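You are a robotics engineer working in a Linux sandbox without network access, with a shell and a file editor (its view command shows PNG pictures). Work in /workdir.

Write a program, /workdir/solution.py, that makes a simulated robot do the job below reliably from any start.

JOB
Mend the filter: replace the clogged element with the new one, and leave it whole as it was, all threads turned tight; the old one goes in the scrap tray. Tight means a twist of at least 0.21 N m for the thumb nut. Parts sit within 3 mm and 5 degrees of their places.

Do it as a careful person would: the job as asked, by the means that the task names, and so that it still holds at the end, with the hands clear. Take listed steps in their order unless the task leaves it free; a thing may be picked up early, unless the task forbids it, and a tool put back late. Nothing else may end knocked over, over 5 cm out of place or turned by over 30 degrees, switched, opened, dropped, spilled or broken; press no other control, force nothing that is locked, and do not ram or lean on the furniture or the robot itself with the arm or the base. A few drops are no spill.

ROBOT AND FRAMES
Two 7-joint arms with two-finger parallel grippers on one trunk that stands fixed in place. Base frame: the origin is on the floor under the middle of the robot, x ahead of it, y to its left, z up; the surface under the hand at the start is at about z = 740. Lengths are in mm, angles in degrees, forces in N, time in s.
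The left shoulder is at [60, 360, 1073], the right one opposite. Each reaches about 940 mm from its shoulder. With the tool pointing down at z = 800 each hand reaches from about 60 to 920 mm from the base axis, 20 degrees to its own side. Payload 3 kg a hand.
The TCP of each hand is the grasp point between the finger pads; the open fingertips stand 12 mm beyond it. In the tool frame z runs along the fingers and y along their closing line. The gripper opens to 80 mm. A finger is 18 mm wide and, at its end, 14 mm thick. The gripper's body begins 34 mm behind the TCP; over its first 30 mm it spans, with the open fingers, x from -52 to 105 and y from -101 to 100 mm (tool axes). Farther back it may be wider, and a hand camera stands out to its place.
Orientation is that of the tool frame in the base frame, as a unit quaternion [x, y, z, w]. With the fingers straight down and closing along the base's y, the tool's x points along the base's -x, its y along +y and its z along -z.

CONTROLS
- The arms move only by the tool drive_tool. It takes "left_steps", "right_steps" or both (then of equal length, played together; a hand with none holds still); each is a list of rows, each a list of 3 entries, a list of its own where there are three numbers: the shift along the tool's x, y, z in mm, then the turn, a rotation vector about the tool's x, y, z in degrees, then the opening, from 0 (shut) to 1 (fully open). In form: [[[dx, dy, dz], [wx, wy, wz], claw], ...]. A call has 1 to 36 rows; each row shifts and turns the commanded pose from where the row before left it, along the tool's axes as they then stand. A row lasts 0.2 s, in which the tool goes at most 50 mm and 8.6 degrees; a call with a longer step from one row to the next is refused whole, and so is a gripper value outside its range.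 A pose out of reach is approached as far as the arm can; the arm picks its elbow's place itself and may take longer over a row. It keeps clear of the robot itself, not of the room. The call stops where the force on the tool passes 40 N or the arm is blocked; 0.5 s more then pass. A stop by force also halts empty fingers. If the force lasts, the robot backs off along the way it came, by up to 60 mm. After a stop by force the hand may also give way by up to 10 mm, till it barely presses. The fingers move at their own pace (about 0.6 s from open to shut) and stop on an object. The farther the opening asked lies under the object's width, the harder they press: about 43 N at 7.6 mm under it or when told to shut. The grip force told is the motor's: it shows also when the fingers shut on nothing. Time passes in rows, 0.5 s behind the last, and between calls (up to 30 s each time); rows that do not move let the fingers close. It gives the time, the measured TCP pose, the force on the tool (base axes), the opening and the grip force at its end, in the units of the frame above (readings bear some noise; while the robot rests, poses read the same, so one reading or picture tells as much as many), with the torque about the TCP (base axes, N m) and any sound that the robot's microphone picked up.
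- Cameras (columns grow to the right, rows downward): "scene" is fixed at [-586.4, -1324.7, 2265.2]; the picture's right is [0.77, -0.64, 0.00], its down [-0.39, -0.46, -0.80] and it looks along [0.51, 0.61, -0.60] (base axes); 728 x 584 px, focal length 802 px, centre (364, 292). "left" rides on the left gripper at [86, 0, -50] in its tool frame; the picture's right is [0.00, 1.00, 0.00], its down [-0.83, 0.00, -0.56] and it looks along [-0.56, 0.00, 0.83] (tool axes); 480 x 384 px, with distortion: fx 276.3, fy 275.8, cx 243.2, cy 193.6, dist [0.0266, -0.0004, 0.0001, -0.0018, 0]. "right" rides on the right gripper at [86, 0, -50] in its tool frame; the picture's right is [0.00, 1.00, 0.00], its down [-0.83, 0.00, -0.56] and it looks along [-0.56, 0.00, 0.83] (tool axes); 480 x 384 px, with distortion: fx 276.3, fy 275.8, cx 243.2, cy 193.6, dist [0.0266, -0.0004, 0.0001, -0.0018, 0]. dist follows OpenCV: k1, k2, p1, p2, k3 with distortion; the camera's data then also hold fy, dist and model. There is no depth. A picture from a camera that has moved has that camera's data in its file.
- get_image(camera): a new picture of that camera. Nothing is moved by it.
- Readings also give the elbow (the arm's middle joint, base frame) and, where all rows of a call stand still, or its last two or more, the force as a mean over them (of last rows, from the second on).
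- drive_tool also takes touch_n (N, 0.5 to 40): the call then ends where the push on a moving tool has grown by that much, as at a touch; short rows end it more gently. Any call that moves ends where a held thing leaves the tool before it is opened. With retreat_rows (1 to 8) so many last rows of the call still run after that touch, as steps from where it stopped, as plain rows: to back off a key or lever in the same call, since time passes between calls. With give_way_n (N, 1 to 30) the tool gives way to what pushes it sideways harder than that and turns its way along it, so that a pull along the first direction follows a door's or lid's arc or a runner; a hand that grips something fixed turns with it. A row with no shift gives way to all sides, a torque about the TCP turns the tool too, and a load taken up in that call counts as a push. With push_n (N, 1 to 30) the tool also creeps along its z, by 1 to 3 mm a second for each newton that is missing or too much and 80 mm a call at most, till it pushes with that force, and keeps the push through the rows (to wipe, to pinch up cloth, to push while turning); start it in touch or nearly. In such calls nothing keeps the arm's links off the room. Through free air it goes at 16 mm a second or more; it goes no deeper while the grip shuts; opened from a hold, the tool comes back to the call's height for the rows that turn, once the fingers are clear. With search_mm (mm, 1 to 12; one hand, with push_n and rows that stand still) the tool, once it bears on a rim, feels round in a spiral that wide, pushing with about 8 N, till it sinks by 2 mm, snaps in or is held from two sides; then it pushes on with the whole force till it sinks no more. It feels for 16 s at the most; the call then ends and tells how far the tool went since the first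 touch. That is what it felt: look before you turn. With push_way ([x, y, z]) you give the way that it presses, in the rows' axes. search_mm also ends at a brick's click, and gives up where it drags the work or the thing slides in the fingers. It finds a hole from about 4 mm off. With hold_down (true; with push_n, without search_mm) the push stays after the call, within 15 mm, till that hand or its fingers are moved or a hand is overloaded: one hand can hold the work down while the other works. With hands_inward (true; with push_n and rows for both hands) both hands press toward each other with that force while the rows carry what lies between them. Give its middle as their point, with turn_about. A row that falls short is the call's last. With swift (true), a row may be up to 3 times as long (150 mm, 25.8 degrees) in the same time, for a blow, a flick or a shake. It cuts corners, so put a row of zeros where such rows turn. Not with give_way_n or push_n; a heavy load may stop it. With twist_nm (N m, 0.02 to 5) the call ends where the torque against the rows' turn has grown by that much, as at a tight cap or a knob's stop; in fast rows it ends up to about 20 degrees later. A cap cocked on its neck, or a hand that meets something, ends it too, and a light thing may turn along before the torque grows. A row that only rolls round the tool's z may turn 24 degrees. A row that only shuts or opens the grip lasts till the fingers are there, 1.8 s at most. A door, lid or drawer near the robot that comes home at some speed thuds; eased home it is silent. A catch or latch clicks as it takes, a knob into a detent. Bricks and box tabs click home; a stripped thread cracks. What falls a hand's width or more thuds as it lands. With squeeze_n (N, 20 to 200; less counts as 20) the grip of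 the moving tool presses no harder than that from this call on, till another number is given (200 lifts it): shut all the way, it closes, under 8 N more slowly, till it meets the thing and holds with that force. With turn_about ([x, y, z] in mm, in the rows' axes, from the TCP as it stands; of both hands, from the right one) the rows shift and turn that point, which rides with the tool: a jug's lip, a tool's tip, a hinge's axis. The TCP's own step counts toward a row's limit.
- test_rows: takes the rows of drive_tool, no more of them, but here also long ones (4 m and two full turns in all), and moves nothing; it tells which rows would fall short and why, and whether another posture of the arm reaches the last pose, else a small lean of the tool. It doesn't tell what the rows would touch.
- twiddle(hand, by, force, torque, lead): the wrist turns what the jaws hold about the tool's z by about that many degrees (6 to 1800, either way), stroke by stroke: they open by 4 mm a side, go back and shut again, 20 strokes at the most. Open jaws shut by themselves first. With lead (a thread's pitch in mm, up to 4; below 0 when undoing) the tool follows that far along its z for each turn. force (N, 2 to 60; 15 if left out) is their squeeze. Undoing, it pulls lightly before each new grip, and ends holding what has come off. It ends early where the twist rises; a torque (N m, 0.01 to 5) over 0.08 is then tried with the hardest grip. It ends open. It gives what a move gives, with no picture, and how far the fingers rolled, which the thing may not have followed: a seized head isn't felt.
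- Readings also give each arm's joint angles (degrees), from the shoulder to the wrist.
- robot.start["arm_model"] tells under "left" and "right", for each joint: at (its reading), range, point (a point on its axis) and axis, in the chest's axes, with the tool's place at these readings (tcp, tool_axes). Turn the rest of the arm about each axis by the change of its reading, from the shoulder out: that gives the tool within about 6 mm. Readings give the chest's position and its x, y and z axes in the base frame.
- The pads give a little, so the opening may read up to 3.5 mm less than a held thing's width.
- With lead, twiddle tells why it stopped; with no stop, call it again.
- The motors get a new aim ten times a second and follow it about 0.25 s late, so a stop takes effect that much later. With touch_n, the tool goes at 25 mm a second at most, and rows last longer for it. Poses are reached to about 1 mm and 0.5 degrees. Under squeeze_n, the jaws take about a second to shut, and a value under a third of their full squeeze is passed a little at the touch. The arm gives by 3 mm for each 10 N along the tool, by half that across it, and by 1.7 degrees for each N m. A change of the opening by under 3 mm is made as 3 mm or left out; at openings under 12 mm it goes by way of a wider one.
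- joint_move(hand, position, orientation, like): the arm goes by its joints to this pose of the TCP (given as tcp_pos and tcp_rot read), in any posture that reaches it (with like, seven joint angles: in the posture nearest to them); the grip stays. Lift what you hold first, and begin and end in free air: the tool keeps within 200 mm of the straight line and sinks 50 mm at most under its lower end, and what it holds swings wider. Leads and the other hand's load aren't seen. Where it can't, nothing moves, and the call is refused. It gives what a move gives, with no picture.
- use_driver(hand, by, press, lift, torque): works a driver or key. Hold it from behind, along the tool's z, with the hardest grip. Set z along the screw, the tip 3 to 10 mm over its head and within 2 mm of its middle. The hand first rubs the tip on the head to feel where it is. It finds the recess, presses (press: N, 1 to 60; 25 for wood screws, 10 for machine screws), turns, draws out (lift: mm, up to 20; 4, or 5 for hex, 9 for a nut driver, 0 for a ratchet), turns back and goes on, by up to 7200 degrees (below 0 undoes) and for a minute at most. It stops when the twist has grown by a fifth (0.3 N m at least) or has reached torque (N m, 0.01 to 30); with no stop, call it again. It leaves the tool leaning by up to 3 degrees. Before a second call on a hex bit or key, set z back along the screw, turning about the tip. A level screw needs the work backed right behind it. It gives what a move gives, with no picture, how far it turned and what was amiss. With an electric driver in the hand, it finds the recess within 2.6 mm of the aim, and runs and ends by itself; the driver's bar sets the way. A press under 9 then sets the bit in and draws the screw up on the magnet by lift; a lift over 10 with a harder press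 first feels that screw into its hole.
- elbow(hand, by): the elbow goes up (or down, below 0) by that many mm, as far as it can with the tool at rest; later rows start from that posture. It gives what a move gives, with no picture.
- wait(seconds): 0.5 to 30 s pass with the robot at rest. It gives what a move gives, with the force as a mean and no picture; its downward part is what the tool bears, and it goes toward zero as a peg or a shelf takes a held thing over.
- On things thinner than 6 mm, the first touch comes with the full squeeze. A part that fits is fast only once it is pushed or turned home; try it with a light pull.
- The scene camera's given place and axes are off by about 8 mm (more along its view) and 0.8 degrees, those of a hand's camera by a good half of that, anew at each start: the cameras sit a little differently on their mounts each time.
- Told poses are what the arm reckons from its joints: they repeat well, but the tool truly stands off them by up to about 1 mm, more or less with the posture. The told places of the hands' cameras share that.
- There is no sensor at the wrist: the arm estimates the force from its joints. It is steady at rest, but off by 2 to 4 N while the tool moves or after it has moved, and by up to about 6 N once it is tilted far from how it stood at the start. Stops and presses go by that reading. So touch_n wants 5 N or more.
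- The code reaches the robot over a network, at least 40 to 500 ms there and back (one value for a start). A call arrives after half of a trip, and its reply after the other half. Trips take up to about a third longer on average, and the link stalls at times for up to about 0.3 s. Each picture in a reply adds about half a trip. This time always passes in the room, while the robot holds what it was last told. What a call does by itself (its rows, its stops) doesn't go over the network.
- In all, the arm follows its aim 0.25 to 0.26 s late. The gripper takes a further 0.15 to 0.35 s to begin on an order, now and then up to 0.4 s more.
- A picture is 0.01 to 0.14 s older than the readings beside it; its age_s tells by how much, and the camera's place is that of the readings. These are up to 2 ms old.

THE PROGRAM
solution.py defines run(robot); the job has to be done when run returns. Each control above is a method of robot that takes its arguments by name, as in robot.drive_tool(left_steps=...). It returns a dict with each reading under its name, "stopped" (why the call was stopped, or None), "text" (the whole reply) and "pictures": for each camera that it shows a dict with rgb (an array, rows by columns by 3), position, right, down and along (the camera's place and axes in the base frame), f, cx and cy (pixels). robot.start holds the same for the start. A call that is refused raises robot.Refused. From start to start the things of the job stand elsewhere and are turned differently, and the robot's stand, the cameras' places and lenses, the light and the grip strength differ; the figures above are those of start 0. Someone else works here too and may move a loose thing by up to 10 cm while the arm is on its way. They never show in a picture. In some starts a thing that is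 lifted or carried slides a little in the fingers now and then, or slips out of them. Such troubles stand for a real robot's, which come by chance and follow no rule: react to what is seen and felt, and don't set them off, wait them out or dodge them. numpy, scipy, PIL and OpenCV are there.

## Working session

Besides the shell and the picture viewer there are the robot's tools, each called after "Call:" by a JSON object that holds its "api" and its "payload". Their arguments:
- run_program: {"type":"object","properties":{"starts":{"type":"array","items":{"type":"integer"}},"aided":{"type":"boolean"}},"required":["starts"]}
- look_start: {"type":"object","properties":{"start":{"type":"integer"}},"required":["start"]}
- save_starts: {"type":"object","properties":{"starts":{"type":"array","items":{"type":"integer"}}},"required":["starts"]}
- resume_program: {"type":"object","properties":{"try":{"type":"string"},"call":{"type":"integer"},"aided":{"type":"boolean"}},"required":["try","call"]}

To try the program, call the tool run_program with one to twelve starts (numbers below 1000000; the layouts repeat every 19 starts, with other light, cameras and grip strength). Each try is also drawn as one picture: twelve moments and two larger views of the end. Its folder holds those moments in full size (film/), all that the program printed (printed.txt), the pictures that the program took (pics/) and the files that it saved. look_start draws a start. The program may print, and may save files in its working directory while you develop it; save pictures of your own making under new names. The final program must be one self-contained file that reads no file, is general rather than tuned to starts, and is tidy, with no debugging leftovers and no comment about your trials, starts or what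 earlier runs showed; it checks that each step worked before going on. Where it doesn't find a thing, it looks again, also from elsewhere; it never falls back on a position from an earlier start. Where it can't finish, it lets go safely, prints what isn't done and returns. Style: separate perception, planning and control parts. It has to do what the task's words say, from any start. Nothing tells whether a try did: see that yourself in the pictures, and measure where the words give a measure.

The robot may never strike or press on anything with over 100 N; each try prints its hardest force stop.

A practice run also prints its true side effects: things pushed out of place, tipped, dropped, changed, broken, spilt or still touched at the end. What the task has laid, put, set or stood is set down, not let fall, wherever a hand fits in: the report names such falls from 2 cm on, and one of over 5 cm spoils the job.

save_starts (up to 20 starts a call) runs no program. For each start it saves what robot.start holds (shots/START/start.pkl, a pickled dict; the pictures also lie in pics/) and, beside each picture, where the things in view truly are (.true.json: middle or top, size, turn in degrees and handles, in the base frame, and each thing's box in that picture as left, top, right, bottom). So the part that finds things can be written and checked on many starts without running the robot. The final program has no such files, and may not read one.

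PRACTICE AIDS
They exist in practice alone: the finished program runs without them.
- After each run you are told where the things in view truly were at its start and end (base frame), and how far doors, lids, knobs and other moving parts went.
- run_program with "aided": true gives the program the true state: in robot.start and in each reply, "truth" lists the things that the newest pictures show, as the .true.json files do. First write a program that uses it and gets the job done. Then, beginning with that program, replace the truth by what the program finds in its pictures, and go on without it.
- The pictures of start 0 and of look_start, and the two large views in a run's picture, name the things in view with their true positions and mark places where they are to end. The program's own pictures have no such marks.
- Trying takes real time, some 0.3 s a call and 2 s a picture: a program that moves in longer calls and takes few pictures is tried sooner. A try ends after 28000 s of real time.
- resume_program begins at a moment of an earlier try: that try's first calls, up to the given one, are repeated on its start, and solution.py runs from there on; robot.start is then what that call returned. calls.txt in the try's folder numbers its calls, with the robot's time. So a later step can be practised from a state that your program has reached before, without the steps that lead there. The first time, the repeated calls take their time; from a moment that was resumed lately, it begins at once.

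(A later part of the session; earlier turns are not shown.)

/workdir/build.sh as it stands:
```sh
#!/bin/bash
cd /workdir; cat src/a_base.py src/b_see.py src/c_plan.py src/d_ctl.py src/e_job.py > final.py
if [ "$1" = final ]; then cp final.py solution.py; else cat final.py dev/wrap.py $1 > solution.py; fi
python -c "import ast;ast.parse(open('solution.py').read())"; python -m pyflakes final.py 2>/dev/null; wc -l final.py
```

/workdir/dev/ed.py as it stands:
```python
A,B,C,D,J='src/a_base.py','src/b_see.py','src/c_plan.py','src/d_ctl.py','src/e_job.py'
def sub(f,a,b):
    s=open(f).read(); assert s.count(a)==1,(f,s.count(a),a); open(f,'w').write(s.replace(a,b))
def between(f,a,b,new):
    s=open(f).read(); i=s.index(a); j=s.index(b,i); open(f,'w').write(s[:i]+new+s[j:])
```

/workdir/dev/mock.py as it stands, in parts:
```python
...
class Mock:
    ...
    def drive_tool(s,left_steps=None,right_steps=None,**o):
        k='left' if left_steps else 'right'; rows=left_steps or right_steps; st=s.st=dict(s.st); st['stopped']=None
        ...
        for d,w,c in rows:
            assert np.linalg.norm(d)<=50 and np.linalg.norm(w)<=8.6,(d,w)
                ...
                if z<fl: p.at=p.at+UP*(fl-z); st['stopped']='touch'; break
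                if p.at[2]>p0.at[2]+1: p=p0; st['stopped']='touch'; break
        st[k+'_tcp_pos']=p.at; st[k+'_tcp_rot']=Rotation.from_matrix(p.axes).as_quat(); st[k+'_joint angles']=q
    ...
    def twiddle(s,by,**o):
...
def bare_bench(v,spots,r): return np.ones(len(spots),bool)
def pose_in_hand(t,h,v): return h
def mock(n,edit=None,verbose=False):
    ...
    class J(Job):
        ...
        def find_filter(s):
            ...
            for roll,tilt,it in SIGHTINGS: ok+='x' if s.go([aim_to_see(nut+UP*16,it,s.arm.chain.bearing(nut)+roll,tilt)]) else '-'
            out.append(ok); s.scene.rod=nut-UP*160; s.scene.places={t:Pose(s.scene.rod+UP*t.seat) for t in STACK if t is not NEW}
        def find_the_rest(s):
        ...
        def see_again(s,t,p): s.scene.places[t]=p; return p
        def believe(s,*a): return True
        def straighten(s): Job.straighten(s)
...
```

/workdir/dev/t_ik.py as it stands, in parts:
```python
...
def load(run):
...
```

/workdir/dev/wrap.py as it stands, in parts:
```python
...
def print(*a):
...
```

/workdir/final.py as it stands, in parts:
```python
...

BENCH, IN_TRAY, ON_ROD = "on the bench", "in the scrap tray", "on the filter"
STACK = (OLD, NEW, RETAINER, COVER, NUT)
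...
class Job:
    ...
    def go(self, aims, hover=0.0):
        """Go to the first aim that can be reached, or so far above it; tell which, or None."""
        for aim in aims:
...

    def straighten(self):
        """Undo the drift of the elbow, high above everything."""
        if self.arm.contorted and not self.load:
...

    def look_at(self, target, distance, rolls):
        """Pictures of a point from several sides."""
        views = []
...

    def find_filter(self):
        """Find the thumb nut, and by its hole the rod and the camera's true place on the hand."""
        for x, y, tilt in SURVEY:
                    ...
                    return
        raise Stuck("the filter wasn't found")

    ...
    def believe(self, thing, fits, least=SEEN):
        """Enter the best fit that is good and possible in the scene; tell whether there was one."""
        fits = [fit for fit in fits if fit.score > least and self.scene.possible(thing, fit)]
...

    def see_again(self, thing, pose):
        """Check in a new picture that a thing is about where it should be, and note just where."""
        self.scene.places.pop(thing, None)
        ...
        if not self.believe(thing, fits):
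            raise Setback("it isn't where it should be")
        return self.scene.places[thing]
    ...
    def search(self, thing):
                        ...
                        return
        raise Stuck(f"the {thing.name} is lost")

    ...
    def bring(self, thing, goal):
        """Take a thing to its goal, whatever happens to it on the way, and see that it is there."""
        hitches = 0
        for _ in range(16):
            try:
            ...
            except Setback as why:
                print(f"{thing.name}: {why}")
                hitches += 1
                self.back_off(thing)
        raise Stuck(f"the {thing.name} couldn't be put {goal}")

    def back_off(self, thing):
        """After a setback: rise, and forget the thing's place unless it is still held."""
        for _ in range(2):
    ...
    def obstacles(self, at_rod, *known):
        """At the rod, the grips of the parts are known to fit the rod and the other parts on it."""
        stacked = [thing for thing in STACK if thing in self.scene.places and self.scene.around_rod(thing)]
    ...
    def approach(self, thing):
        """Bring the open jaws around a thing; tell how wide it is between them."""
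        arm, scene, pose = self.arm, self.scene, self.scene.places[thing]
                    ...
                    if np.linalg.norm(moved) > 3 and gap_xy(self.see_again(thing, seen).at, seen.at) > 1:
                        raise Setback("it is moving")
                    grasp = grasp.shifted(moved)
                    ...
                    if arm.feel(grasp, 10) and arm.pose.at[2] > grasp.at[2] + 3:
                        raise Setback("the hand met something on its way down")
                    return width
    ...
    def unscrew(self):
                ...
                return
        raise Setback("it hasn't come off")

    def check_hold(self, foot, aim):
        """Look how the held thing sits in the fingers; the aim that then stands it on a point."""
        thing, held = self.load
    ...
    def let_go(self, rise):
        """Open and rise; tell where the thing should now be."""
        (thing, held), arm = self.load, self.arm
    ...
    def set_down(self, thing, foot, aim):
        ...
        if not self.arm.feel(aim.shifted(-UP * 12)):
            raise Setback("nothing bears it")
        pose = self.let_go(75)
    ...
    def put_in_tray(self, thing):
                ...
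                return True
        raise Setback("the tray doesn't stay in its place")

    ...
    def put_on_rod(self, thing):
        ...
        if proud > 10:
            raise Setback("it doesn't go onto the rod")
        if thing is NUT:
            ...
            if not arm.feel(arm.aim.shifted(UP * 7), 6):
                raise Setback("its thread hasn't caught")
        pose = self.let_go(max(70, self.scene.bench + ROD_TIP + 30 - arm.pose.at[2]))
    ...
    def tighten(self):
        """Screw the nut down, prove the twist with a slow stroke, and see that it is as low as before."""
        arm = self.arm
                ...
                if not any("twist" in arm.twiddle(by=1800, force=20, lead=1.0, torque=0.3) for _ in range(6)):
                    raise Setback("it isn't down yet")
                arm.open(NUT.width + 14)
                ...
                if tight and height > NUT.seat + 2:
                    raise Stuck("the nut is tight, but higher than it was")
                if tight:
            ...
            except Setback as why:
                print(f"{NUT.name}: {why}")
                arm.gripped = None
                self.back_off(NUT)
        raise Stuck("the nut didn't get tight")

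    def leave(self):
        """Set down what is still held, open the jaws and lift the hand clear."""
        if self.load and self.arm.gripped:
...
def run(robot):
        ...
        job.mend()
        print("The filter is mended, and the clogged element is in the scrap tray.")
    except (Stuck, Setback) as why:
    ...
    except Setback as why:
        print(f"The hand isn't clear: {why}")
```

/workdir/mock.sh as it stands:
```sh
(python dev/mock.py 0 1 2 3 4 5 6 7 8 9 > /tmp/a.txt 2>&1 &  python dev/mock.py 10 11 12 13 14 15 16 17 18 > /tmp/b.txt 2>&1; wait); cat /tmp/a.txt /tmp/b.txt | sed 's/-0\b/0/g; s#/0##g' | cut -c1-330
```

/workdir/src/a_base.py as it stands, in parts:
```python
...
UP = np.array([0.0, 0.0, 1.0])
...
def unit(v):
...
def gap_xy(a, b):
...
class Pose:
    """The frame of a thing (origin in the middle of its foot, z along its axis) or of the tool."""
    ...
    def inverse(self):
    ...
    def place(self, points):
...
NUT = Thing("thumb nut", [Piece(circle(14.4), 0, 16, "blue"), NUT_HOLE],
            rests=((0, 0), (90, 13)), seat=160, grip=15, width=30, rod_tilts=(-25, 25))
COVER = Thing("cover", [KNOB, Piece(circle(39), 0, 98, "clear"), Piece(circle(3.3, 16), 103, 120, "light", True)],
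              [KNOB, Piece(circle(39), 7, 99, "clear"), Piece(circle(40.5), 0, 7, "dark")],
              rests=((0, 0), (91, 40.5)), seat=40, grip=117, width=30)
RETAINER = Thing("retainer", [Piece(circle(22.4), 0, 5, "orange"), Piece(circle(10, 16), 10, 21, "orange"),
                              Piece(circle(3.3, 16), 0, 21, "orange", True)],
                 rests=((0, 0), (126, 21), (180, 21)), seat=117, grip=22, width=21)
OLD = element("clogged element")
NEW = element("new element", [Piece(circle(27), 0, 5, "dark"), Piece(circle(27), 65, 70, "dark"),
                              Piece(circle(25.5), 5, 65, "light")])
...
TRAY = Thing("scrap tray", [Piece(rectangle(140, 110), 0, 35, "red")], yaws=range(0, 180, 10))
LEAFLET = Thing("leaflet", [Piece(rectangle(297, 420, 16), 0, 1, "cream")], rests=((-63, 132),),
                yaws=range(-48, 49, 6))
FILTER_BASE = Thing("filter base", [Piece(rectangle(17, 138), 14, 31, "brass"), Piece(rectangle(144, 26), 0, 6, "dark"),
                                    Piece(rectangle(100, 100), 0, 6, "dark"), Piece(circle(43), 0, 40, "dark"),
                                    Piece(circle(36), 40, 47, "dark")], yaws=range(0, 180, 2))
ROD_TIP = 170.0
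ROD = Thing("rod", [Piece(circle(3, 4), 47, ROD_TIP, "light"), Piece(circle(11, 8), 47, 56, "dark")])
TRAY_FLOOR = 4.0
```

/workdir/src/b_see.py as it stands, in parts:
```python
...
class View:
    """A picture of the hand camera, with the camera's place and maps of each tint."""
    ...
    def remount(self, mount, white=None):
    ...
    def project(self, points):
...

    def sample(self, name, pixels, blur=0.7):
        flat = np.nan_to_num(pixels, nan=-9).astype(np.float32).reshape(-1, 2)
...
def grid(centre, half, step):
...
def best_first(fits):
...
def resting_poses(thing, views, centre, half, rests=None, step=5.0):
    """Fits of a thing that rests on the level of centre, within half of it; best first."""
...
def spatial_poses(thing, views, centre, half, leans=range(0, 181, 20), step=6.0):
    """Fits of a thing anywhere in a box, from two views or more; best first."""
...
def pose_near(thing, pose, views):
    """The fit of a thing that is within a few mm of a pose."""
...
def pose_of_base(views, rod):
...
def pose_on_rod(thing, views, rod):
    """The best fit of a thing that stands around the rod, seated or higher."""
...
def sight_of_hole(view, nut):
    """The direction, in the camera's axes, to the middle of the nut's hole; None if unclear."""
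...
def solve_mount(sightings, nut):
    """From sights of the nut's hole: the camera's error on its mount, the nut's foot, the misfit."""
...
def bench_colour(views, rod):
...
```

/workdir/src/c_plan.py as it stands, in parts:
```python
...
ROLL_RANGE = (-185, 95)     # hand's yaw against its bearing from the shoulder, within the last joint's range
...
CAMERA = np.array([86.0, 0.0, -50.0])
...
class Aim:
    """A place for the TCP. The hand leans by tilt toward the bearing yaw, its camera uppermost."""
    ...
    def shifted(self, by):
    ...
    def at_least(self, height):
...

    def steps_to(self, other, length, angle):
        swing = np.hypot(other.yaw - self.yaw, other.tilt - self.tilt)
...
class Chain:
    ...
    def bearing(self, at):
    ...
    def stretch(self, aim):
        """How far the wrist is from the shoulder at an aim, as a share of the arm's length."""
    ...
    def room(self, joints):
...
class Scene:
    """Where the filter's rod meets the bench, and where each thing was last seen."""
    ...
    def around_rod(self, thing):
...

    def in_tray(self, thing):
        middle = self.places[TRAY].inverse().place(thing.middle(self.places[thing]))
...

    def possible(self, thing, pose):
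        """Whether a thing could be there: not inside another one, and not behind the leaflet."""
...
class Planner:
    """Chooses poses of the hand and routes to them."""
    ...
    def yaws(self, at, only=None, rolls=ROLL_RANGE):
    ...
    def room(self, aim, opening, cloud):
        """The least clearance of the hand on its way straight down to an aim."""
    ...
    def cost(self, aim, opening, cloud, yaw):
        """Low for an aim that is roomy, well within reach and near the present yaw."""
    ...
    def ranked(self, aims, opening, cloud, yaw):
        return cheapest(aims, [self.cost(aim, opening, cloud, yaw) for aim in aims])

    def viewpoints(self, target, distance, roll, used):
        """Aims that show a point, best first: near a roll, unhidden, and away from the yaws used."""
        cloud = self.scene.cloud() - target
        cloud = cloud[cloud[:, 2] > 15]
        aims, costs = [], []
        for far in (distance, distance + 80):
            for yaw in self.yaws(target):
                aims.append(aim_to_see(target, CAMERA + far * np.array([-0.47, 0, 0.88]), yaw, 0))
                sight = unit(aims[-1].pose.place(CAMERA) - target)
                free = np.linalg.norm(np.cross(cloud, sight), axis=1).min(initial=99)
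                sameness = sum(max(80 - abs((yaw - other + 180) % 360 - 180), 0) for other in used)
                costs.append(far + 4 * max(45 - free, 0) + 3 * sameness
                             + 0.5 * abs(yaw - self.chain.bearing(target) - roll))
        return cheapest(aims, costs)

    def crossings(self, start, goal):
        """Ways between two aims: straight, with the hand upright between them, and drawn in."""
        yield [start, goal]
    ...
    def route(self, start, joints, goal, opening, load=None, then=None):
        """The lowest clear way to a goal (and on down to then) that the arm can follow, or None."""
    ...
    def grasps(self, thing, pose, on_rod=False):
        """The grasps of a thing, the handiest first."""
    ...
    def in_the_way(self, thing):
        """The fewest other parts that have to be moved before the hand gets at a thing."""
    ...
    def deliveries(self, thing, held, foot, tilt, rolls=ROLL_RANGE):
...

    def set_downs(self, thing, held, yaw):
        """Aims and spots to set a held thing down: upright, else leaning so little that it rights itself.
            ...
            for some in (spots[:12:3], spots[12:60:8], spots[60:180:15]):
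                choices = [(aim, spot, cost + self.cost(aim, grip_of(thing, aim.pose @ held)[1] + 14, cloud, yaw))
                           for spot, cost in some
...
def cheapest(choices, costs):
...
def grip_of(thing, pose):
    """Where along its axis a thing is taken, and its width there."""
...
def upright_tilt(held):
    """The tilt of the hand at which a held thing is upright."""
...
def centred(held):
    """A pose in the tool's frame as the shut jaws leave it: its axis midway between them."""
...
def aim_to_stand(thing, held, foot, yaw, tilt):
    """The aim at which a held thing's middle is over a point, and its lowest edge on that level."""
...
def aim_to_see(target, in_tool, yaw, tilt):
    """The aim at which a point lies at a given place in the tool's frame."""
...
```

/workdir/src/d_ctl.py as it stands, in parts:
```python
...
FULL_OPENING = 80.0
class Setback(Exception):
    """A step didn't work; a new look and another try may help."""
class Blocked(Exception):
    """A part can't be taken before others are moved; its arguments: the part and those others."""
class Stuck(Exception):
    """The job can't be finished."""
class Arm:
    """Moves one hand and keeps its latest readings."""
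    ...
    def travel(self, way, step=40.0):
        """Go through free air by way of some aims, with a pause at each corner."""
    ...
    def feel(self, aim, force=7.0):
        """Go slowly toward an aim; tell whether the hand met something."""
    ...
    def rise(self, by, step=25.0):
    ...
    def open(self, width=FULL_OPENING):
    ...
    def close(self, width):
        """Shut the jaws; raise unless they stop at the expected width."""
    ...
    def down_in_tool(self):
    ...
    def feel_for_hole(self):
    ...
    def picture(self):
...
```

```bash
cd /workdir && cat > src/e_job.py <<'E'
# ---------------------------------------------------------------------------- the job

BENCH, ASIDE, IN_TRAY = "on the bench", "out of the way", "in the scrap tray"
ON_ROD, TIGHT = "on the filter", "screwed tight"
THREAD_START = ROD_TIP - 4
SEEN, SURE = 0.4, 0.6       # scores at which a fit is believed, and needs no further look
SURVEY = ((450, 200, 12), (450, -40, 12), (650, 80, 10), (650, -160, 10), (450, 420, 25), (430, 80, 30))
SIGHTINGS = ((40, 0, (10, 0, 135)), (40, 0, (0, 0, 45)), (85, 0, (20, 35, 75)), (85, 28, (-5, 0, 70)),
             (-10, 0, (20, -35, 75)), (-80, 0, (0, 0, 45)), (-110, 0, (0, 60, 170)),
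             (-170, 0, (0, 20, 60)), (-170, 28, (-5, 0, 70)))
SWEEP = ((0, 0), (0, 300), (0, -250), (-200, 100), (0, 600), (200, 350), (-200, 450))


class Job:
    def __init__(self, robot):
        self.robot = robot
        self.arm = Arm(robot, "left")
        self.scene = Scene()
        self.plan = Planner(self.arm.chain, self.scene)
        self.mount, self.white, self.overview = Pose(np.zeros(3)), None, []
        self.load = None        # the held thing and its pose in the tool's frame
        self.hints = {}         # where a thing that is not in the scene was last
        self.failed = []        # aims at which taking a thing hasn't worked
        self.left_to_do = [(NUT, BENCH), (COVER, BENCH), (RETAINER, BENCH), (OLD, IN_TRAY),
                           (NEW, ON_ROD), (RETAINER, ON_ROD), (COVER, ON_ROD), (NUT, TIGHT)]

    def mend(self):
        Arm(self.robot, "right").travel([Aim(np.array([280.0, -540.0, 1250.0]), -35)])
        self.find_filter()
        self.find_the_rest()
        for _ in range(40):
            thing, goal = self.left_to_do[0]
            try:
                if goal == TIGHT:
                    self.tighten()
                    return
                self.bring(thing, goal)
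                self.left_to_do.pop(0)
            except Blocked as blocked:
                self.make_room(*blocked.args)
        raise Stuck("the parts keep getting in each other's way")

    def make_room(self, thing, others):
        """Plan to move other parts aside, and to put back those that were in their final places."""
        print(f"{thing.name}: blocked by the {' and the '.join(other.name for other in others)}")
        pending = [step[0] for step in self.left_to_do]
        back = [(other, IN_TRAY if other is OLD else ON_ROD) for other in others[::-1] if other not in pending]
        self.left_to_do[:0] = [(part, ASIDE) for part in others + ([thing] if back else [])] + back

    # looking

    def look(self):
        return View(self.arm.picture(), self.arm.pose, self.arm.opening, self.mount, self.white)

    def go(self, aims, hover=0.0):
        """Go to the first aim that can be reached, or so far above it; tell which, or None."""
        for aim in aims:
            way = self.plan.route(self.arm.aim, self.arm.joints, aim.shifted(UP * hover), self.arm.jaws,
                                  self.load, aim)
            if way:
                self.arm.travel(way)
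                return aim
        return None

    def straighten(self):
        """Undo the drift of the elbow, high above everything."""
        if self.arm.contorted:
            here = self.arm.aim
            high = here.at_least(self.scene.bench + (420 if self.load else 360))
            inward = high.at + unit((self.arm.chain.points[0] - high.at) * [1, 1, 0]) * 130
            tilt = here.tilt if self.load else 0
            if not self.go([Aim(high.at, here.yaw, tilt), Aim(inward, here.yaw, tilt)]):
                self.arm.travel([high])
            self.arm.straighten()

    def look_at(self, target, distance, rolls):
        """Pictures of a point from several sides."""
        views, used = [], []
        self.straighten()
        for roll in rolls:
            if self.go(self.plan.viewpoints(target, distance, roll, used)):
                views.append(self.look())
                used.append(self.arm.aim.yaw)
        return views

    def find_filter(self):
        """Find the thumb nut, and by its hole the rod and the camera's true place on the hand."""
        for x, y, tilt in SURVEY:
            if self.go([Aim(np.array([x, y, 1190.0]), 0, tilt)]):
                self.overview.append(self.look())
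            if len(self.overview) >= 2:
                fits = spatial_poses(NUT, self.overview[-3:], [600, 0, 910], (360, 400, 60), leans=[0])
                if fits and fits[0].score > SEEN and self.calibrate(fits[0].at):
                    return
        raise Stuck("the filter wasn't found")

    def calibrate(self, nut):
        sightings = []
        for roll, tilt, in_tool in SIGHTINGS:
            aim = aim_to_see(nut + UP * NUT.height, in_tool, self.arm.chain.bearing(nut) + roll, tilt)
            if self.go([aim]):
                view = self.look()
                sight = sight_of_hole(view, nut)
                if sight is not None:
                    sightings.append((view, sight))
                elif not sightings:
                    return False
        if len(sightings) < 5:
            return False
        mount, nut, misfit = solve_mount(sightings, nut)
        if misfit > 0.6:
            return False
        rod = nut - UP * NUT.seat
        for view in self.overview:
            view.remount(mount)
        self.mount, self.white, self.scene.rod = mount, bench_colour(self.overview, rod), rod
        for view in self.overview:
            view.remount(mount, self.white)
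        self.scene.places = {thing: Pose(rod + UP * thing.seat) for thing in (NUT, COVER, RETAINER, OLD, ROD)}
        return True

    def find_the_rest(self):
        rod, places = self.scene.rod, self.scene.places
        wanted = {LEAFLET: ([280, 0, 0], (220, 300), 16), TRAY: ([0, 0, 0], (300, 350), 10),
                  NEW: ([0, 0, 0], (300, 400), 5)}
        for shift, roll in (((0, 170, 0), 30), ((40, -120, 0), -30), ((0, 0, 0), -150), ((-150, 100, 0), 30)):
            self.overview += self.look_at(rod + shift, 430, [roll])
            for thing, (offset, half, step) in list(wanted.items()):
                fits = resting_poses(thing, self.overview[-3:], rod + offset, half, thing.rests[:1], step)
                self.believe(thing, fits, places[thing].score if thing in places else SEEN)
                if thing in places and places[thing].score > SURE:
                    del wanted[thing]
            if not wanted:
                break
        places[FILTER_BASE] = pose_of_base(self.overview, rod)
        spots = grid(rod + [40, 220, 0], (100, 220, 0), 20)
        self.scene.bare = spots[bare_bench(self.overview, spots, 35)]
        if TRAY not in places:
            raise Stuck("the scrap tray wasn't found")
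        if NEW not in places:
            self.hints[NEW] = rod
            self.search(NEW)

    def believe(self, thing, fits, least=SEEN):
        """Enter the best fit that is good and possible in the scene; tell whether there was one."""
        fits = [fit for fit in fits if fit.score > least and self.scene.possible(thing, fit)]
        if fits:
            self.scene.places[thing] = max(fits, key=lambda fit: fit.score)
        return bool(fits)

    def see_again(self, thing, pose):
        """Check in a new picture that a thing is about where it should be, and note just where."""
        self.scene.places.pop(thing, None)
        self.hints[thing] = thing.middle(pose)
        views = [self.look()]
        if gap_xy(pose.at, self.scene.rod) < 10 and pose.lean < 3 and thing.play < 1:
            fits = pose_on_rod(thing, views, self.scene.rod)
        else:
            fits = [pose_near(thing, pose, views)]
        if not self.believe(thing, fits, SEEN if pose.lean < 6 else 0.3):
            raise Setback("it isn't where it should be")
        return self.scene.places[thing]

    def has_moved(self, thing, views):
        """Note the new place of a thing that the views clearly show to have been moved."""
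        pose = self.scene.places[thing]
        middle, stayed = thing.middle(pose), pose_near(thing, pose, views).score
        if stayed > SURE or not any(view.shows(middle) for view in views):
            return False
        fits = resting_poses(thing, views, [*middle[:2], self.scene.bench], (120, 120), step=10 if thing is TRAY else 5)
        return self.believe(thing, [fit for fit in fits if gap_xy(thing.middle(fit), middle) > 10],
                            max(stayed + 0.15, 0.5))

    def candidates(self, thing, views, near, half):
        scene = self.scene
        fits = resting_poses(thing, views, [near[0], near[1], scene.bench], (half, half))
        if gap_xy(near, scene.places[TRAY].at) < half + 70:
            in_tray = resting_poses(thing, views, scene.places[TRAY].at + UP * TRAY_FLOOR, (65, 65))
            fits = [fit for fit in fits if not scene.over_tray(thing, fit)]
            fits += [fit for fit in in_tray if scene.over_tray(thing, fit)]
        if gap_xy(near, scene.rod) < half + 40:
            fits += pose_on_rod(thing, views, scene.rod)
        return fits

    def search(self, thing):
        """Look for a thing, first where it was last and then all over the bench, twice from other sides."""
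        last = np.array([*self.hints[thing][:2], self.scene.bench + 30])
        sweep = [(last, 330, 200)] + [(self.scene.rod + [x, y, 30], 430, 280) for x, y in SWEEP]
        for rolls in ((30, -70), (-150, 80)):
            for centre, distance, half in sweep:
                if any(self.inspect(thing, near, rolls[::-1])
                       for near in self.suspects(thing, self.look_at(centre, distance, rolls), centre, half)):
                    return
        raise Stuck(f"the {thing.name} is lost")

    def suspects(self, thing, views, centre, half):
        """The two likeliest places of a thing in some wide views."""
        fits = [fit for view in views for fit in self.candidates(thing, [view], centre, half)]
        if len(views) > 1:
            fits += spatial_poses(thing, views, centre + UP * 60, (half, half, 90))
        places = []
        for fit in best_first(fits):
            middle = thing.middle(fit)
            if fit.score > 0.3 and self.scene.possible(thing, fit) and all(gap_xy(middle, p) > 50 for p in places):
                places.append(middle)
        return places[:2]

    def inspect(self, thing, near, rolls):
        """Settle from close views how a thing lies, and whether its fall has moved others."""
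        views = self.look_at(near, 270, rolls)
        if len(views) < 2:
            return False
        fits = self.candidates(thing, views, near, 70)
        for fit in spatial_poses(thing, views, near, (70, 70, 60)):
            fit.score -= 0.06
            fits.append(fit)
        if not self.believe(thing, fits):
            return False
        for other in self.scene.loose + [TRAY]:
            if other is not thing and (other is TRAY or not self.scene.in_tray(other)):
                self.has_moved(other, views)
        return True

    # handling

    def arrived(self, thing, goal):
        scene, pose = self.scene, self.scene.places[thing]
        if goal == IN_TRAY:
            return scene.in_tray(thing)
        height = pose.at[2] - scene.bench
        if goal == BENCH:
            return pose.lean < 3 and height < 3 and not scene.in_tray(thing)
        highest = THREAD_START + 2 if thing is NUT else thing.seat + 2.2
        return scene.around_rod(thing) and gap_xy(pose.at, scene.rod) < 2 and pose.lean < 4 and height < highest

    def bring(self, thing, goal):
        """Take a thing to its goal, whatever happens to it on the way, and see that it is there.

        It goes by way of the bench if it has toppled, or if its hold doesn't serve at the goal."""
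        put = {IN_TRAY: self.put_in_tray, ON_ROD: self.put_on_rod}.get(goal, self.put_on_bench)
        tries, moved = 0, False
        for _ in range(24):
            try:
                if not self.load:
                    if thing not in self.scene.places:
                        self.search(thing)
                    if moved if goal == ASIDE else self.arrived(thing, goal):
                        return
                    toppled = self.scene.places[thing].lean > 6
                    tries = 0 if toppled and goal == ON_ROD else 2
                    self.pick(thing)
                    moved = True
                tries -= 1
                if not (tries >= 0 and put(thing)) and not self.put_on_bench(thing):
                    raise Setback("there is no room to set it down")
            except Setback as why:
                print(f"{thing.name}: {why}")
                self.back_off(thing)
        raise Stuck(f"the {thing.name} couldn't be put {goal}")

    def back_off(self, thing):
        """After a setback: rise, and forget the thing's place unless it is still held."""
        for _ in range(3):
            try:
                if not (self.load and self.arm.gripped):
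                    if self.load:
                        self.hints[thing], self.load = self.arm.pose.at, None
                    elif thing in self.scene.places:
                        self.hints[thing] = thing.middle(self.scene.places.pop(thing))
                    self.arm.open(max(self.arm.jaws, self.arm.opening + 8, thing.width + 12))
                level = self.scene.bench + ROD_TIP + 30 + (thing.grip if self.load else 0)
                self.arm.travel([self.arm.aim.at_least(level)], 15)
                self.straighten()
                return
            except Setback as why:
                print(f"{thing.name}: {why}")

    def obstacles(self, at_rod, *known):
        """At the rod, the grips of the parts are known to fit the rod and the other parts on it."""
        return self.scene.cloud(*known, *([ROD, *self.scene.stacked] if at_rod else []))

    def approach(self, thing):
        """Bring the open jaws around a thing; tell how wide it is between them."""
        arm, scene, pose = self.arm, self.scene, self.scene.places[thing]
        on_rod = scene.around_rod(thing)
        cloud = self.obstacles(on_rod, thing if pose.lean < 6 or on_rod else None)
        hover = max(70, scene.bench + ROD_TIP + 30 - pose.at[2] - thing.grip) if on_rod else 70
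        self.straighten()
        for grasp in self.plan.grasps(thing, pose, on_rod):
            aims = [aim for aim in grasp.aims if not any(aim.resembles(other) for other in self.failed)]
            for arm.jaws in (min(grasp.width + 30, FULL_OPENING), grasp.width + 12):
                aim = self.go(self.plan.ranked(aims, arm.jaws, cloud, arm.aim.yaw), hover)
                if aim:
                    self.failed.append(aim)
                    self.descend(thing, grasp.pose, aim)
                    return grasp.width
        others = [] if on_rod else self.plan.in_the_way(thing)
        if others:
            raise Blocked(thing, others)
        self.failed = []
        raise Setback("the hand can't get at it")

    def descend(self, thing, pose, aim):
        seen = self.see_again(thing, pose)
        grip = UP * grip_of(thing, pose)[0]
        shift = seen.place(grip) - pose.place(grip)
        if np.linalg.norm(shift) > 3 and gap_xy(self.see_again(thing, seen).at, seen.at) > 1.5:
            raise Setback("it is moving")
        aim = aim.shifted(shift)
        self.arm.travel([aim.shifted(UP * 45)])
        if self.arm.feel(aim, 10) and self.arm.pose.at[2] > aim.at[2] + 3:
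            raise Setback("the hand met something on its way down")

    def pick(self, thing):
        arm, scene = self.arm, self.scene
        width = self.approach(thing)
        on_rod = scene.around_rod(thing)
        held = centred(arm.pose.inverse() @ scene.places[thing])
        if thing is NUT and on_rod:
            self.unscrew()
        arm.close(width)
        if arm.feel(arm.aim.shifted(UP * 5), 20):
            raise Setback("it is held fast")
        self.load, self.failed = (thing, held), []
        del scene.places[thing]
        foot = (arm.pose @ held).at[2] - scene.bench
        arm.rise(max(ROD_TIP + 30 - foot, 20) if on_rod else 35, 15 if on_rod else 25)

    def unscrew(self):
        for _ in range(6):
            stop = self.arm.twiddle(by=-1800, force=30, lead=-1.0)
            if "come off" in stop:
                return
            if stop:
                break
        raise Setback("it hasn't come off")

    def check_hold(self, foot, aim):
        """Look how the held thing sits in the fingers; the aim that then stands it on a point."""
        thing, held = self.load
        self.load = (thing, pose_in_hand(thing, held, self.look()))
        return aim_to_stand(*self.load, foot, aim.yaw, aim.tilt)

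    def let_go(self, rise):
        """Open and rise; tell where the thing should now be."""
        (thing, held), arm = self.load, self.arm
        pose = arm.pose @ held
        self.hints[thing], self.load = thing.middle(pose), None
        arm.open(arm.opening + 14)
        arm.rise(rise)
        return pose

    def set_down(self, thing, foot, aim):
        aim = self.check_hold(foot, aim)
        self.arm.travel([aim.shifted(UP * 35)])
        if not self.arm.feel(aim.shifted(-UP * 12)):
            raise Setback("nothing bears it")
        pose = self.let_go(75)
        if pose.lean < 25:
            self.see_again(thing, Pose(np.array([pose.at[0], pose.at[1], foot[2]])))

    def put_on_bench(self, thing):
        for aim, spot in self.plan.set_downs(thing, self.load[1], self.arm.opening + 14, self.arm.aim.yaw):
            if self.go([aim], 35):
                self.set_down(thing, spot, aim)
                return True
        return False

    def put_in_tray(self, thing):
        for _ in range(3):
            floor = self.scene.places[TRAY].at + UP * TRAY_FLOOR
            aims = self.plan.deliveries(thing, self.load[1], floor, self.arm.aim.tilt)
            aim = self.go(self.plan.ranked(aims, self.arm.opening + 14, self.obstacles(False), self.arm.aim.yaw), 70)
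            if not aim:
                return False
            if not self.has_moved(TRAY, [self.look()]):
                self.set_down(thing, floor, aim)
                self.has_moved(TRAY, [self.look()])
                return True
        raise Setback("the tray doesn't stay in its place")

    def put_on_rod(self, thing):
        arm, held = self.arm, self.load[1]
        tilt, seat = upright_tilt(held), self.scene.rod + UP * (THREAD_START if thing is NUT else thing.seat)
        if not thing.rod_tilts[0] <= tilt <= thing.rod_tilts[1]:
            return False
        hover = self.scene.bench + ROD_TIP + 30 - seat[2]
        aims = self.plan.deliveries(thing, held, seat, tilt, (-50, 95) if thing is NUT else ROLL_RANGE)
        aim = self.go(self.plan.ranked(aims, arm.opening + 14, self.obstacles(True), arm.aim.yaw), hover)
        if not aim:
            return False
        aim = self.check_hold(seat, aim)
        arm.travel([aim.shifted(UP * (hover - 10))])
        for _ in range(3):
            arm.feel(Aim(np.array([*arm.aim.at[:2], aim.at[2] - 6]), aim.yaw, aim.tilt))
            if arm.pose.at[2] - aim.at[2] > 1.8:
                arm.feel_for_hole()
            if arm.pose.at[2] - aim.at[2] <= 1.8:
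                break
        proud = arm.pose.at[2] - aim.at[2]
        if proud > 25:
            raise Setback("it doesn't go onto the rod")
        if thing is NUT:
            arm.roll(120, 8, push_n=5, push_way=arm.down_in_tool(), twist_nm=0.5)
            if not arm.feel(arm.aim.shifted(UP * 7), 6):
                raise Setback("its thread hasn't caught")
        pose = self.let_go(max(70, self.scene.bench + ROD_TIP + 30 - arm.pose.at[2]))
        if proud <= 1.8:
            self.see_again(thing, Pose(np.array([pose.at[0], pose.at[1], seat[2]])))
        return True

    def screw_down(self):
        for _ in range(6):
            stop = self.arm.twiddle(by=1800, force=20, lead=1.0, torque=0.3)
            if "twist" in stop:
                return
            if stop:
                break
        raise Setback("it isn't down yet")

    def tighten(self):
        """Screw the nut down, prove the twist with a slow stroke, and see that it is as low as before."""
        arm = self.arm
        for _ in range(5):
            try:
                self.bring(NUT, ON_ROD)
                self.approach(NUT)
                self.screw_down()
                arm.open(NUT.width + 14)
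                if arm.aim.yaw - arm.chain.bearing(arm.aim.at) < ROLL_RANGE[0] + 40:
                    arm.roll(-72, 8)
                arm.close(NUT.width)
                tight = arm.roll(25, 0.7, twist_nm=0.45)
                arm.open(NUT.width + 14)
                arm.rise(70)
                height = self.see_again(NUT, self.scene.places[NUT]).at[2] - self.scene.bench
                if tight and height > NUT.seat + 2:
                    raise Stuck("the nut is tight, but higher than it was")
                if tight:
                    return
            except Setback as why:
                print(f"{NUT.name}: {why}")
                self.back_off(NUT)
        raise Stuck("the nut didn't get tight")

    def leave(self):
        """Set down what is still held, open the jaws and lift the hand clear."""
        if self.load and self.arm.gripped:
            try:
                if not self.put_on_bench(self.load[0]):
                    self.arm.feel(Aim(np.array([*self.arm.aim.at[:2], self.scene.bench]),
                                      self.arm.aim.yaw, self.arm.aim.tilt))
            except Setback as why:
                print(why)
        self.arm.open(self.arm.opening + 14)
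        if self.scene.rod is not None:
            self.arm.travel([self.arm.aim.at_least(self.scene.bench + ROD_TIP + 150)])


def run(robot):
    job = Job(robot)
    try:
        job.mend()
        print("The filter is mended, and the clogged element is in the scrap tray.")
    except (Stuck, Setback) as why:
        print(f"Stopped: {why}. Not done: {', '.join(f'{thing.name} {goal}' for thing, goal in job.left_to_do)}.")
    try:
        job.leave()
    except Setback as why:
        print(f"The hand isn't clear: {why}")
E
cat > /tmp/e.py <<'E'
exec(open('dev/ed.py').read())
sub(C,'def set_downs(self, thing, held, yaw):','def set_downs(self, thing, held, opening, yaw):')
sub(C,'self.cost(aim, grip_of(thing, aim.pose @ held)[1] + 14, cloud, yaw)','self.cost(aim, opening, cloud, yaw)')
sub(C,'''    def steps_to(self''','''    def resembles(self, other):
        return np.linalg.norm(self.at - other.at) < 8 and abs(self.yaw - other.yaw) + 2 * abs(self.tilt - other.tilt) < 25

    def steps_to(self''')
between(C,'    def in_tray(self','    def possible(','''    def over_tray(self, thing, pose, margin=0):
        middle = self.places[TRAY].inverse().place(thing.middle(pose))
        return bool((np.abs(middle[:2]) < TRAY.pieces[0].ring.max(axis=0) - margin).all())

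    def in_tray(self, thing):
        pose = self.places[thing]
        return self.over_tray(thing, pose, 12) and thing.middle(pose)[2] < self.bench + 45

''')
between(C,'        cloud = self.scene.cloud() - target','    def crossings(','''        cloud = self.scene.cloud()
        screens = cloud[cloud[:, 2] > target[2] + 15] - target
        aims = [aim_to_see(target, CAMERA + far * np.array([-0.47, 0, 0.88]), yaw, 0)
                for far in (distance, distance + 80) for yaw in self.yaws(target)]
        aims = [aim for aim in aims if self.room(aim, FULL_OPENING, cloud) > 10]
        costs = []
        for aim in aims:
            sight = aim.pose.place(CAMERA) - target
            free = np.linalg.norm(np.cross(screens, unit(sight)), axis=1).min(initial=99)
            sameness = sum(max(80 - abs((aim.yaw - other + 180) % 360 - 180), 0) for other in used)
            costs.append(np.linalg.norm(sight) + 4 * max(45 - free, 0) + 3 * sameness
                         + 0.5 * abs(aim.yaw - self.chain.bearing(target) - roll))
        return cheapest(aims, costs)

''')
sub(B,'''    def sample(self''','''    def shows(self, point):
        return bool(np.isfinite(self.sample("light", self.project(point[None]))[0]))

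    def sample(self''')
E
python /tmp/e.py; ./build.sh
sed -i 's/for t in STACK if t is not NEW}/for t in (NUT,COVER,RETAINER,OLD,ROD,FILTER_BASE)}/; s/def believe(s,\*a): return True/def has_moved(s,*a): return False/; s/st\[.stopped.\]=.twist.;/st["stopped"]="twist" if by>0 else "come off";/' dev/mock.py
sed -i "s/if p.at\[2\]>p0.at\[2\]+1: p=p0/if p.at[2]>p0.at[2]+1 and th is NUT: p=p0/" dev/mock.py
bash mock.sh | cut -c1-260; python dev/t_leaf.py 015_start0 015_start11 015_start12 015_start15 015_start8 015_start1
```

```text
1465 final.py
0 ok [410.   0.] rows 613 255 room 17 jm 1 5s xxxxxxxxx 1 thu<39 >-20,140@-17 cov<-3 >60,220@-31 ret<-3 >120,100@11 clo<25/45 >-10,-160@-45/45 new<-59/45 >0,0@-45/45 ret<11 >0,0@25 cov<-3 >0,0@25 thu<-17 >0,0@-128 thu<-129
1 ok [410.  50.] rows 655 264 room 11 jm 1 4s xxxxxxxxx 1 thu<39 >60,120@39 cov<53 >60,260@11 ret<39 >120,380@11 clo<53/45 >-10,-160@11/45 new<-73/45 >0,0@-59/45 ret<-101 >0,0@-45 cov<-73 >0,0@-45 thu<-73 >0,0@-170 thu<-171
2 FAIL the new element couldn't be put on the filter [560.  50.] rows 1058 380 room 30 jm 1 44s xxxxxxxxx 1 thu<39 >-60,160@-3 cov<11 >-20,280@-17 ret<11 >100,360@-17 clo<25/45 >-10,-160@-73/45 new<-101/20 >20,140@-101/20 new<-101/20 >20,140@-101/20 new<-101/2
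3 ok [460.   0.] rows 659 268 room 15 jm 3 4s xxxxxxxxx 1 thu<39 >40,220@-115 cov<-87 >0,320@-115 ret<-73 >60,140@-157 clo<-143/45 >-10,-160@-129/45 new<-143/45 >0,0@-129/45 ret<-101 >0,0@-87 cov<-115 >0,0@-73 thu<-87 >0,0@-170 thu<-171
4 ok [460. 100.] rows 662 257 room 12 jm 3 4s xxxxxxxxx 1 thu<39 >-20,280@-59 cov<-31 >40,380@-73 ret<-31 >-60,120@-73 clo<-59/45 >-10,-160@-45/45 new<-115/45 >0,0@-87/45 ret<-73 >0,0@-59 cov<-101 >0,0@-45 thu<-73 >0,0@-156 thu<-157
5 ok [ 460. -100.] rows 629 258 room 24 jm 1 4s xxxxxxxxx 1 thu<39 >-60,120@11 cov<11 >-20,220@-3 ret<11 >20,340@-73 clo<-45/45 >-10,-160@-101/45 new<-101/45 >0,0@-115/45 ret<-115 >0,0@-73 cov<-87 >0,0@-73 thu<-45 >0,0@-156 thu<-157
6 ok [610.   0.] rows 656 261 room 32 jm 2 4s xxxxxxxxx 1 thu<39 >-60,160@25 cov<39 >-40,280@11 ret<25 >120,240@-87 clo<-73/45 >-10,-160@-101/45 new<-115/45 >0,0@-101/45 ret<-101 >0,0@-73 cov<-87 >0,0@-59 thu<-73 >0,0@-170 thu<-171
7 ok [410.   0.] rows 664 265 room 14 jm 2 4s xxxxxxxxx 1 thu<39 >60,200@-87 cov<-59 >60,320@-101 ret<-59 >100,100@-17 clo<-3/45 >-10,-160@-45/45 new<-157/45 >0,0@-143/45 ret<25 >0,0@39 cov<-3 >0,0@39 thu<11 >0,0@-86 thu<-87
8 ok [710.   0.] rows 668 267 room 34 jm 1 3s xxxxxxxxx 1 thu<39 >-60,160@11 cov<11 >-40,280@-17 ret<-3 >-40,400@-73 clo<-101/45 >-10,-160@-143/45 new<-115/45 >0,0@-101/45 ret<-115 >0,0@-73 cov<-87 >0,0@-59 thu<-59 >0,0@-170 thu<-171
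9 ok [460. -50.] rows 647 260 room 16 jm 1 3s xxxxxxxxx 1 thu<39 >-40,260@-45 cov<-31 >0,380@-73 ret<-31 >40,240@-101 clo<-73/45 >-10,-160@-87/45 new<-129/45 >0,0@-115/45 ret<-101 >0,0@-73 cov<-115 >0,0@-73 thu<-87 >0,0@-170 thu<-171
10 ok [460.   0.] rows 635 258 room 20 jm 1 4s xxxxxxxxx 1 thu<39 >40,140@-45 cov<-31 >80,240@-59 ret<-31 >100,60@-101 clo<-87/45 >-10,-160@-73/45 new<-87/45 >0,0@-73/45 ret<-101 >0,0@-87 cov<-115 >0,0@-87 thu<-101 >0,0@-170 thu<-171
11 ok [410.  50.] rows 625 254 room 11 jm 1 4s xxxxxxxxx 1 thu<39 >80,200@11 cov<39 >40,300@-3 ret<39 >100,120@-17 clo<-3/45 >-10,-160@11/45 new<39/45 >0,0@53/45 ret<25 >0,0@39 cov<-3 >0,0@39 thu<11 >0,0@-86 thu<-87
12 ok [760.  50.] rows 665 265 room 13 jm 1 3s -x-x-xxxx 1 thu<39 >-60,180@-17 cov<-3 >-20,280@-31 ret<-17 >-60,420@-45 clo<-115/45 >-10,-160@-143/45 new<-171/45 >0,0@-157/45 ret<-115 >0,0@-73 cov<-87 >0,0@-59 thu<-73 >0,0@-170 thu<-171
13 ok [760.  50.] rows 680 283 room 23 jm 2 4s -x-x-xxxx 1 thu<39 >-60,220@39 cov<53 >-20,320@25 ret<53 >0,160@-115 clo<-115/45 >-10,-160@-143/45 new<-157/45 >0,0@-143/45 ret<-157 >0,0@-143 cov<-171 >0,0@-143 thu<-157 >0,0@-170 thu<-171
14 ok [410.   0.] rows 674 271 room 10 jm 4 5s xxxxxxxxx 1 thu<39 >40,180@-87 cov<-59 >0,280@-87 ret<-45 >80,420@-101 clo<-45/45 >-10,-160@-45/45 new<-157/45 >0,0@-143/45 ret<-171 >0,0@-115 cov<-143 >0,0@-101 thu<-115 >0,0@-170 thu<-171
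15 ok [410. -50.] rows 646 262 room 21 jm 1 4s xxxxxxxxx 1 thu<39 >60,120@-45 cov<-31 >60,320@-59 ret<-31 >120,60@25 clo<39/45 >-10,-160@67/45 new<-3/45 >0,0@11/45 ret<25 >0,0@39 cov<-3 >0,0@25 thu<-59 >0,0@-170 thu<-171
16 ok [410.   0.] rows 654 263 room 11 jm 3 4s xxxxxxxxx 1 thu<39 >20,160@-31 cov<-17 >0,260@-45 ret<-17 >40,380@-87 clo<-45/45 >-10,-160@-45/45 new<-73/45 >0,0@-73/45 ret<-115 >0,0@-59 cov<-87 >0,0@-59 thu<-73 >0,0@-170 thu<-171
17 ok [510. -50.] rows 671 272 room 25 jm 2 3s xxxxxxxxx 1 thu<39 >-60,200@-31 cov<-17 >-20,300@-45 ret<-17 >120,340@-17 clo<-45/45 >-10,-160@-87/45 new<-157/45 >0,0@-143/45 ret<-171 >0,0@-129 cov<-157 >0,0@-129 thu<-143 >0,0@-170 thu<-171
18 ok [410. -50.] rows 643 262 room 17 jm 1 4s xxxxxxxxx 1 thu<39 >80,180@11 cov<25 >40,280@-3 ret<25 >120,80@11 clo<25/45 >-10,-160@-73/45 new<-129/45 >0,0@-115/45 ret<25 >0,0@39 cov<11 >0,0@39 thu<11 >0,0@-86 thu<-87
015_start0 [3, 5, 25] [(0.91, [9.0, 1.0], 0), (0.54, [4.0, -73.0], 0), (0.49, [-8.0, -210.0], -2)] [(0.63, [1.0, -1.0]), (0.36, [-17.0, -17.0])] 1.6
015_start11 [3, 5, 25] [(0.78, [10.0, -5.0], 1), (0.43, [-50.0, -209.0], -2), (0.3, [97.0, 27.0], -34)] [(0.71, [0.0, -3.0]), (0.39, [17.0, -18.0])] 1.6
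015_start12 [3, 5, 19] [(0.86, [4.0, -5.0], -1), (0.56, [-55.0, -201.0], 0), (0.36, [141.0, 167.0], -29)] [(0.64, [1.0, -1.0]), (0.49, [18.0, -1.0])] 1.6
015_start15 [3, 5, 25] [(0.9, [9.0, 2.0], 0), (0.32, [126.0, -111.0], 37), (0.29, [102.0, -149.0], 28)] [(0.6, [2.0, -1.0]), (0.32, [18.0, -39.0])] 1.6
015_start8 [3, 5, 29] [(0.95, [9.0, 4.0], 1), (0.58, [-15.0, 121.0], 0), (0.57, [47.0, -204.0], -1)] [(0.63, [4.0, -2.0]), (0.48, [16.0, -2.0])] 1.7
015_start1 [3, 5, 25] [(0.85, [15.0, -1.0], 0), (0.51, [-35.0, -209.0], -2), (0.47, [71.0, 255.0], 3)] [(0.67, [3.0, -2.0]), (0.4, [19.0, -14.0])] 1.7
```

```bash
cd /workdir && cat > /tmp/v.py <<'E'
import sys; sys.argv=['x']
exec(open('dev/mock.py').read().split("if __name__")[0])
_a=Job.approach; N=[0]
def a(s,t):
    if t is NEW:
        N[0]+=1; p=s.scene.places[t]; print('new at',p.at-s.scene.rod, s.arm.joints)
        cloud=s.obstacles(False,t)
        g=s.plan.grasps(t,p)[0]
        for aim in g.aims: print('%.0f'%aim.yaw,'%.2f'%s.arm.chain.stretch(aim),'%.1f'%s.plan.room(aim,65,cloud), s.plan.route(s.arm.aim,s.arm.joints,aim.shifted(UP*70),65,None,aim) is not None,end=' | ')
        print()
        if N[0]>1: raise Stuck('x')
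    return _a(s,t)
Job.approach=a
mock(2)
E
python /tmp/v.py
```

```text
new at [ 40. 128.   0.] [ 41.  51.  20.  73. -53.  90. -43.]
-204 0.56 -20.2 False | -190 0.56 -7.1 True | -176 0.56 -7.3 True | -162 0.57 -7.1 True | -148 0.60 -16.0 True | -134 0.63 -8.8 True | -120 0.68 -40.1 True | -106 0.72 -52.6 True | -92 0.77 -32.6 True | -78 0.81 -6.3 True | -64 0.85 -17.1 True | -50 0.88 -9.7 True | -36 0.90 -12.5 True | -22 0.91 -26.0 True | -8 0.91 -35.1 True | 6 0.89 -37.7 True | 20 0.87 -37.9 True | 34 0.83 -31.7 True | 48 0.79 -20.5 True | 62 0.74 -19.1 True | 76 0.70 -18.7 True | 
new at [ 20. 140.   0.] [  1.  18.  21. 127. -42.  41. -65.]
-203 0.53 -30.8 False | -189 0.53 -15.0 False | -175 0.53 -3.9 True | -161 0.54 -7.2 True | -147 0.57 -6.6 True | -133 0.60 -6.1 True | -119 0.65 -18.0 True | -105 0.69 -48.1 True | -91 0.74 -48.2 True | -77 0.78 -18.1 True | -63 0.82 -6.6 True | -49 0.85 -6.9 True | -35 0.87 -5.6 True | -21 0.88 -16.2 True | -7 0.88 -23.9 True | 7 0.86 -25.6 True | 21 0.84 -26.6 True | 35 0.80 -22.5 True | 49 0.76 -24.8 True | 63 0.71 -32.8 True | 77 0.67 -23.9 True | 
2 FAIL x [560.  50.] rows 368 127 room 30 jm 1 6s xxxxxxxxx 1 thu<39/0 >-60,160@-3/0 cov<11/-0 >-20,280@-17/0 ret<11/0 >100,360@-17/0 clo<25/45 >-10,-160@-73/45 new<-101/20 >20,140@-101/20
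```

```bash
cd /workdir && sed -i "s/^        print()$/        print(); print([(o.name,(q.at-s.scene.rod).round().tolist(),round(s.plan.room(g.aims[2],65,surface(o,q)),1)) for o,q in s.scene.places.items()])/" /tmp/v.py && python /tmp/v.py | grep -v '|'
```

```text
new at [ 40. 128.   0.] [ 41.  51.  20.  73. -53.  90. -43.]
[('rod', [0.0, 0.0, 0.0], 5.6), ('filter base', [0.0, 0.0, 0.0], -7.3), ('scrap tray', [-10.0, -160.0, 0.0], 93.0), ('leaflet', [220.0, 41.0, 133.0], 93.0), ('new element', [40.0, 128.0, 0.0], 0.5), ('thumb nut', [-60.0, 160.0, 0.0], 30.6), ('cover', [-20.0, 280.0, 0.0], 9.3), ('retainer', [100.0, 360.0, 0.0], 93.0), ('clogged element', [-10.0, -160.0, 4.0], 93.0)]
new at [ 20. 140.   0.] [  1.  18.  21. 127. -42.  41. -65.]
[('rod', [0.0, 0.0, 0.0], 22.2), ('filter base', [0.0, 0.0, 0.0], -0.0), ('scrap tray', [-10.0, -160.0, 0.0], 93.0), ('leaflet', [220.0, 41.0, 133.0], 93.0), ('thumb nut', [-60.0, 160.0, 0.0], 23.3), ('cover', [-20.0, 280.0, 0.0], -3.9), ('retainer', [100.0, 360.0, 0.0], 93.0), ('clogged element', [-10.0, -160.0, 4.0], 93.0), ('new element', [20.0, 140.0, 0.0], 0.5)]
2 FAIL x [560.  50.] rows 368 127 room 30 jm 1 5s xxxxxxxxx 1 thu<39/0 >-60,160@-3/0 cov<11/-0 >-20,280@-17/0 ret<11/0 >100,360@-17/0 clo<25/45 >-10,-160@-73/45 new<-101/20 >20,140@-101/20
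```

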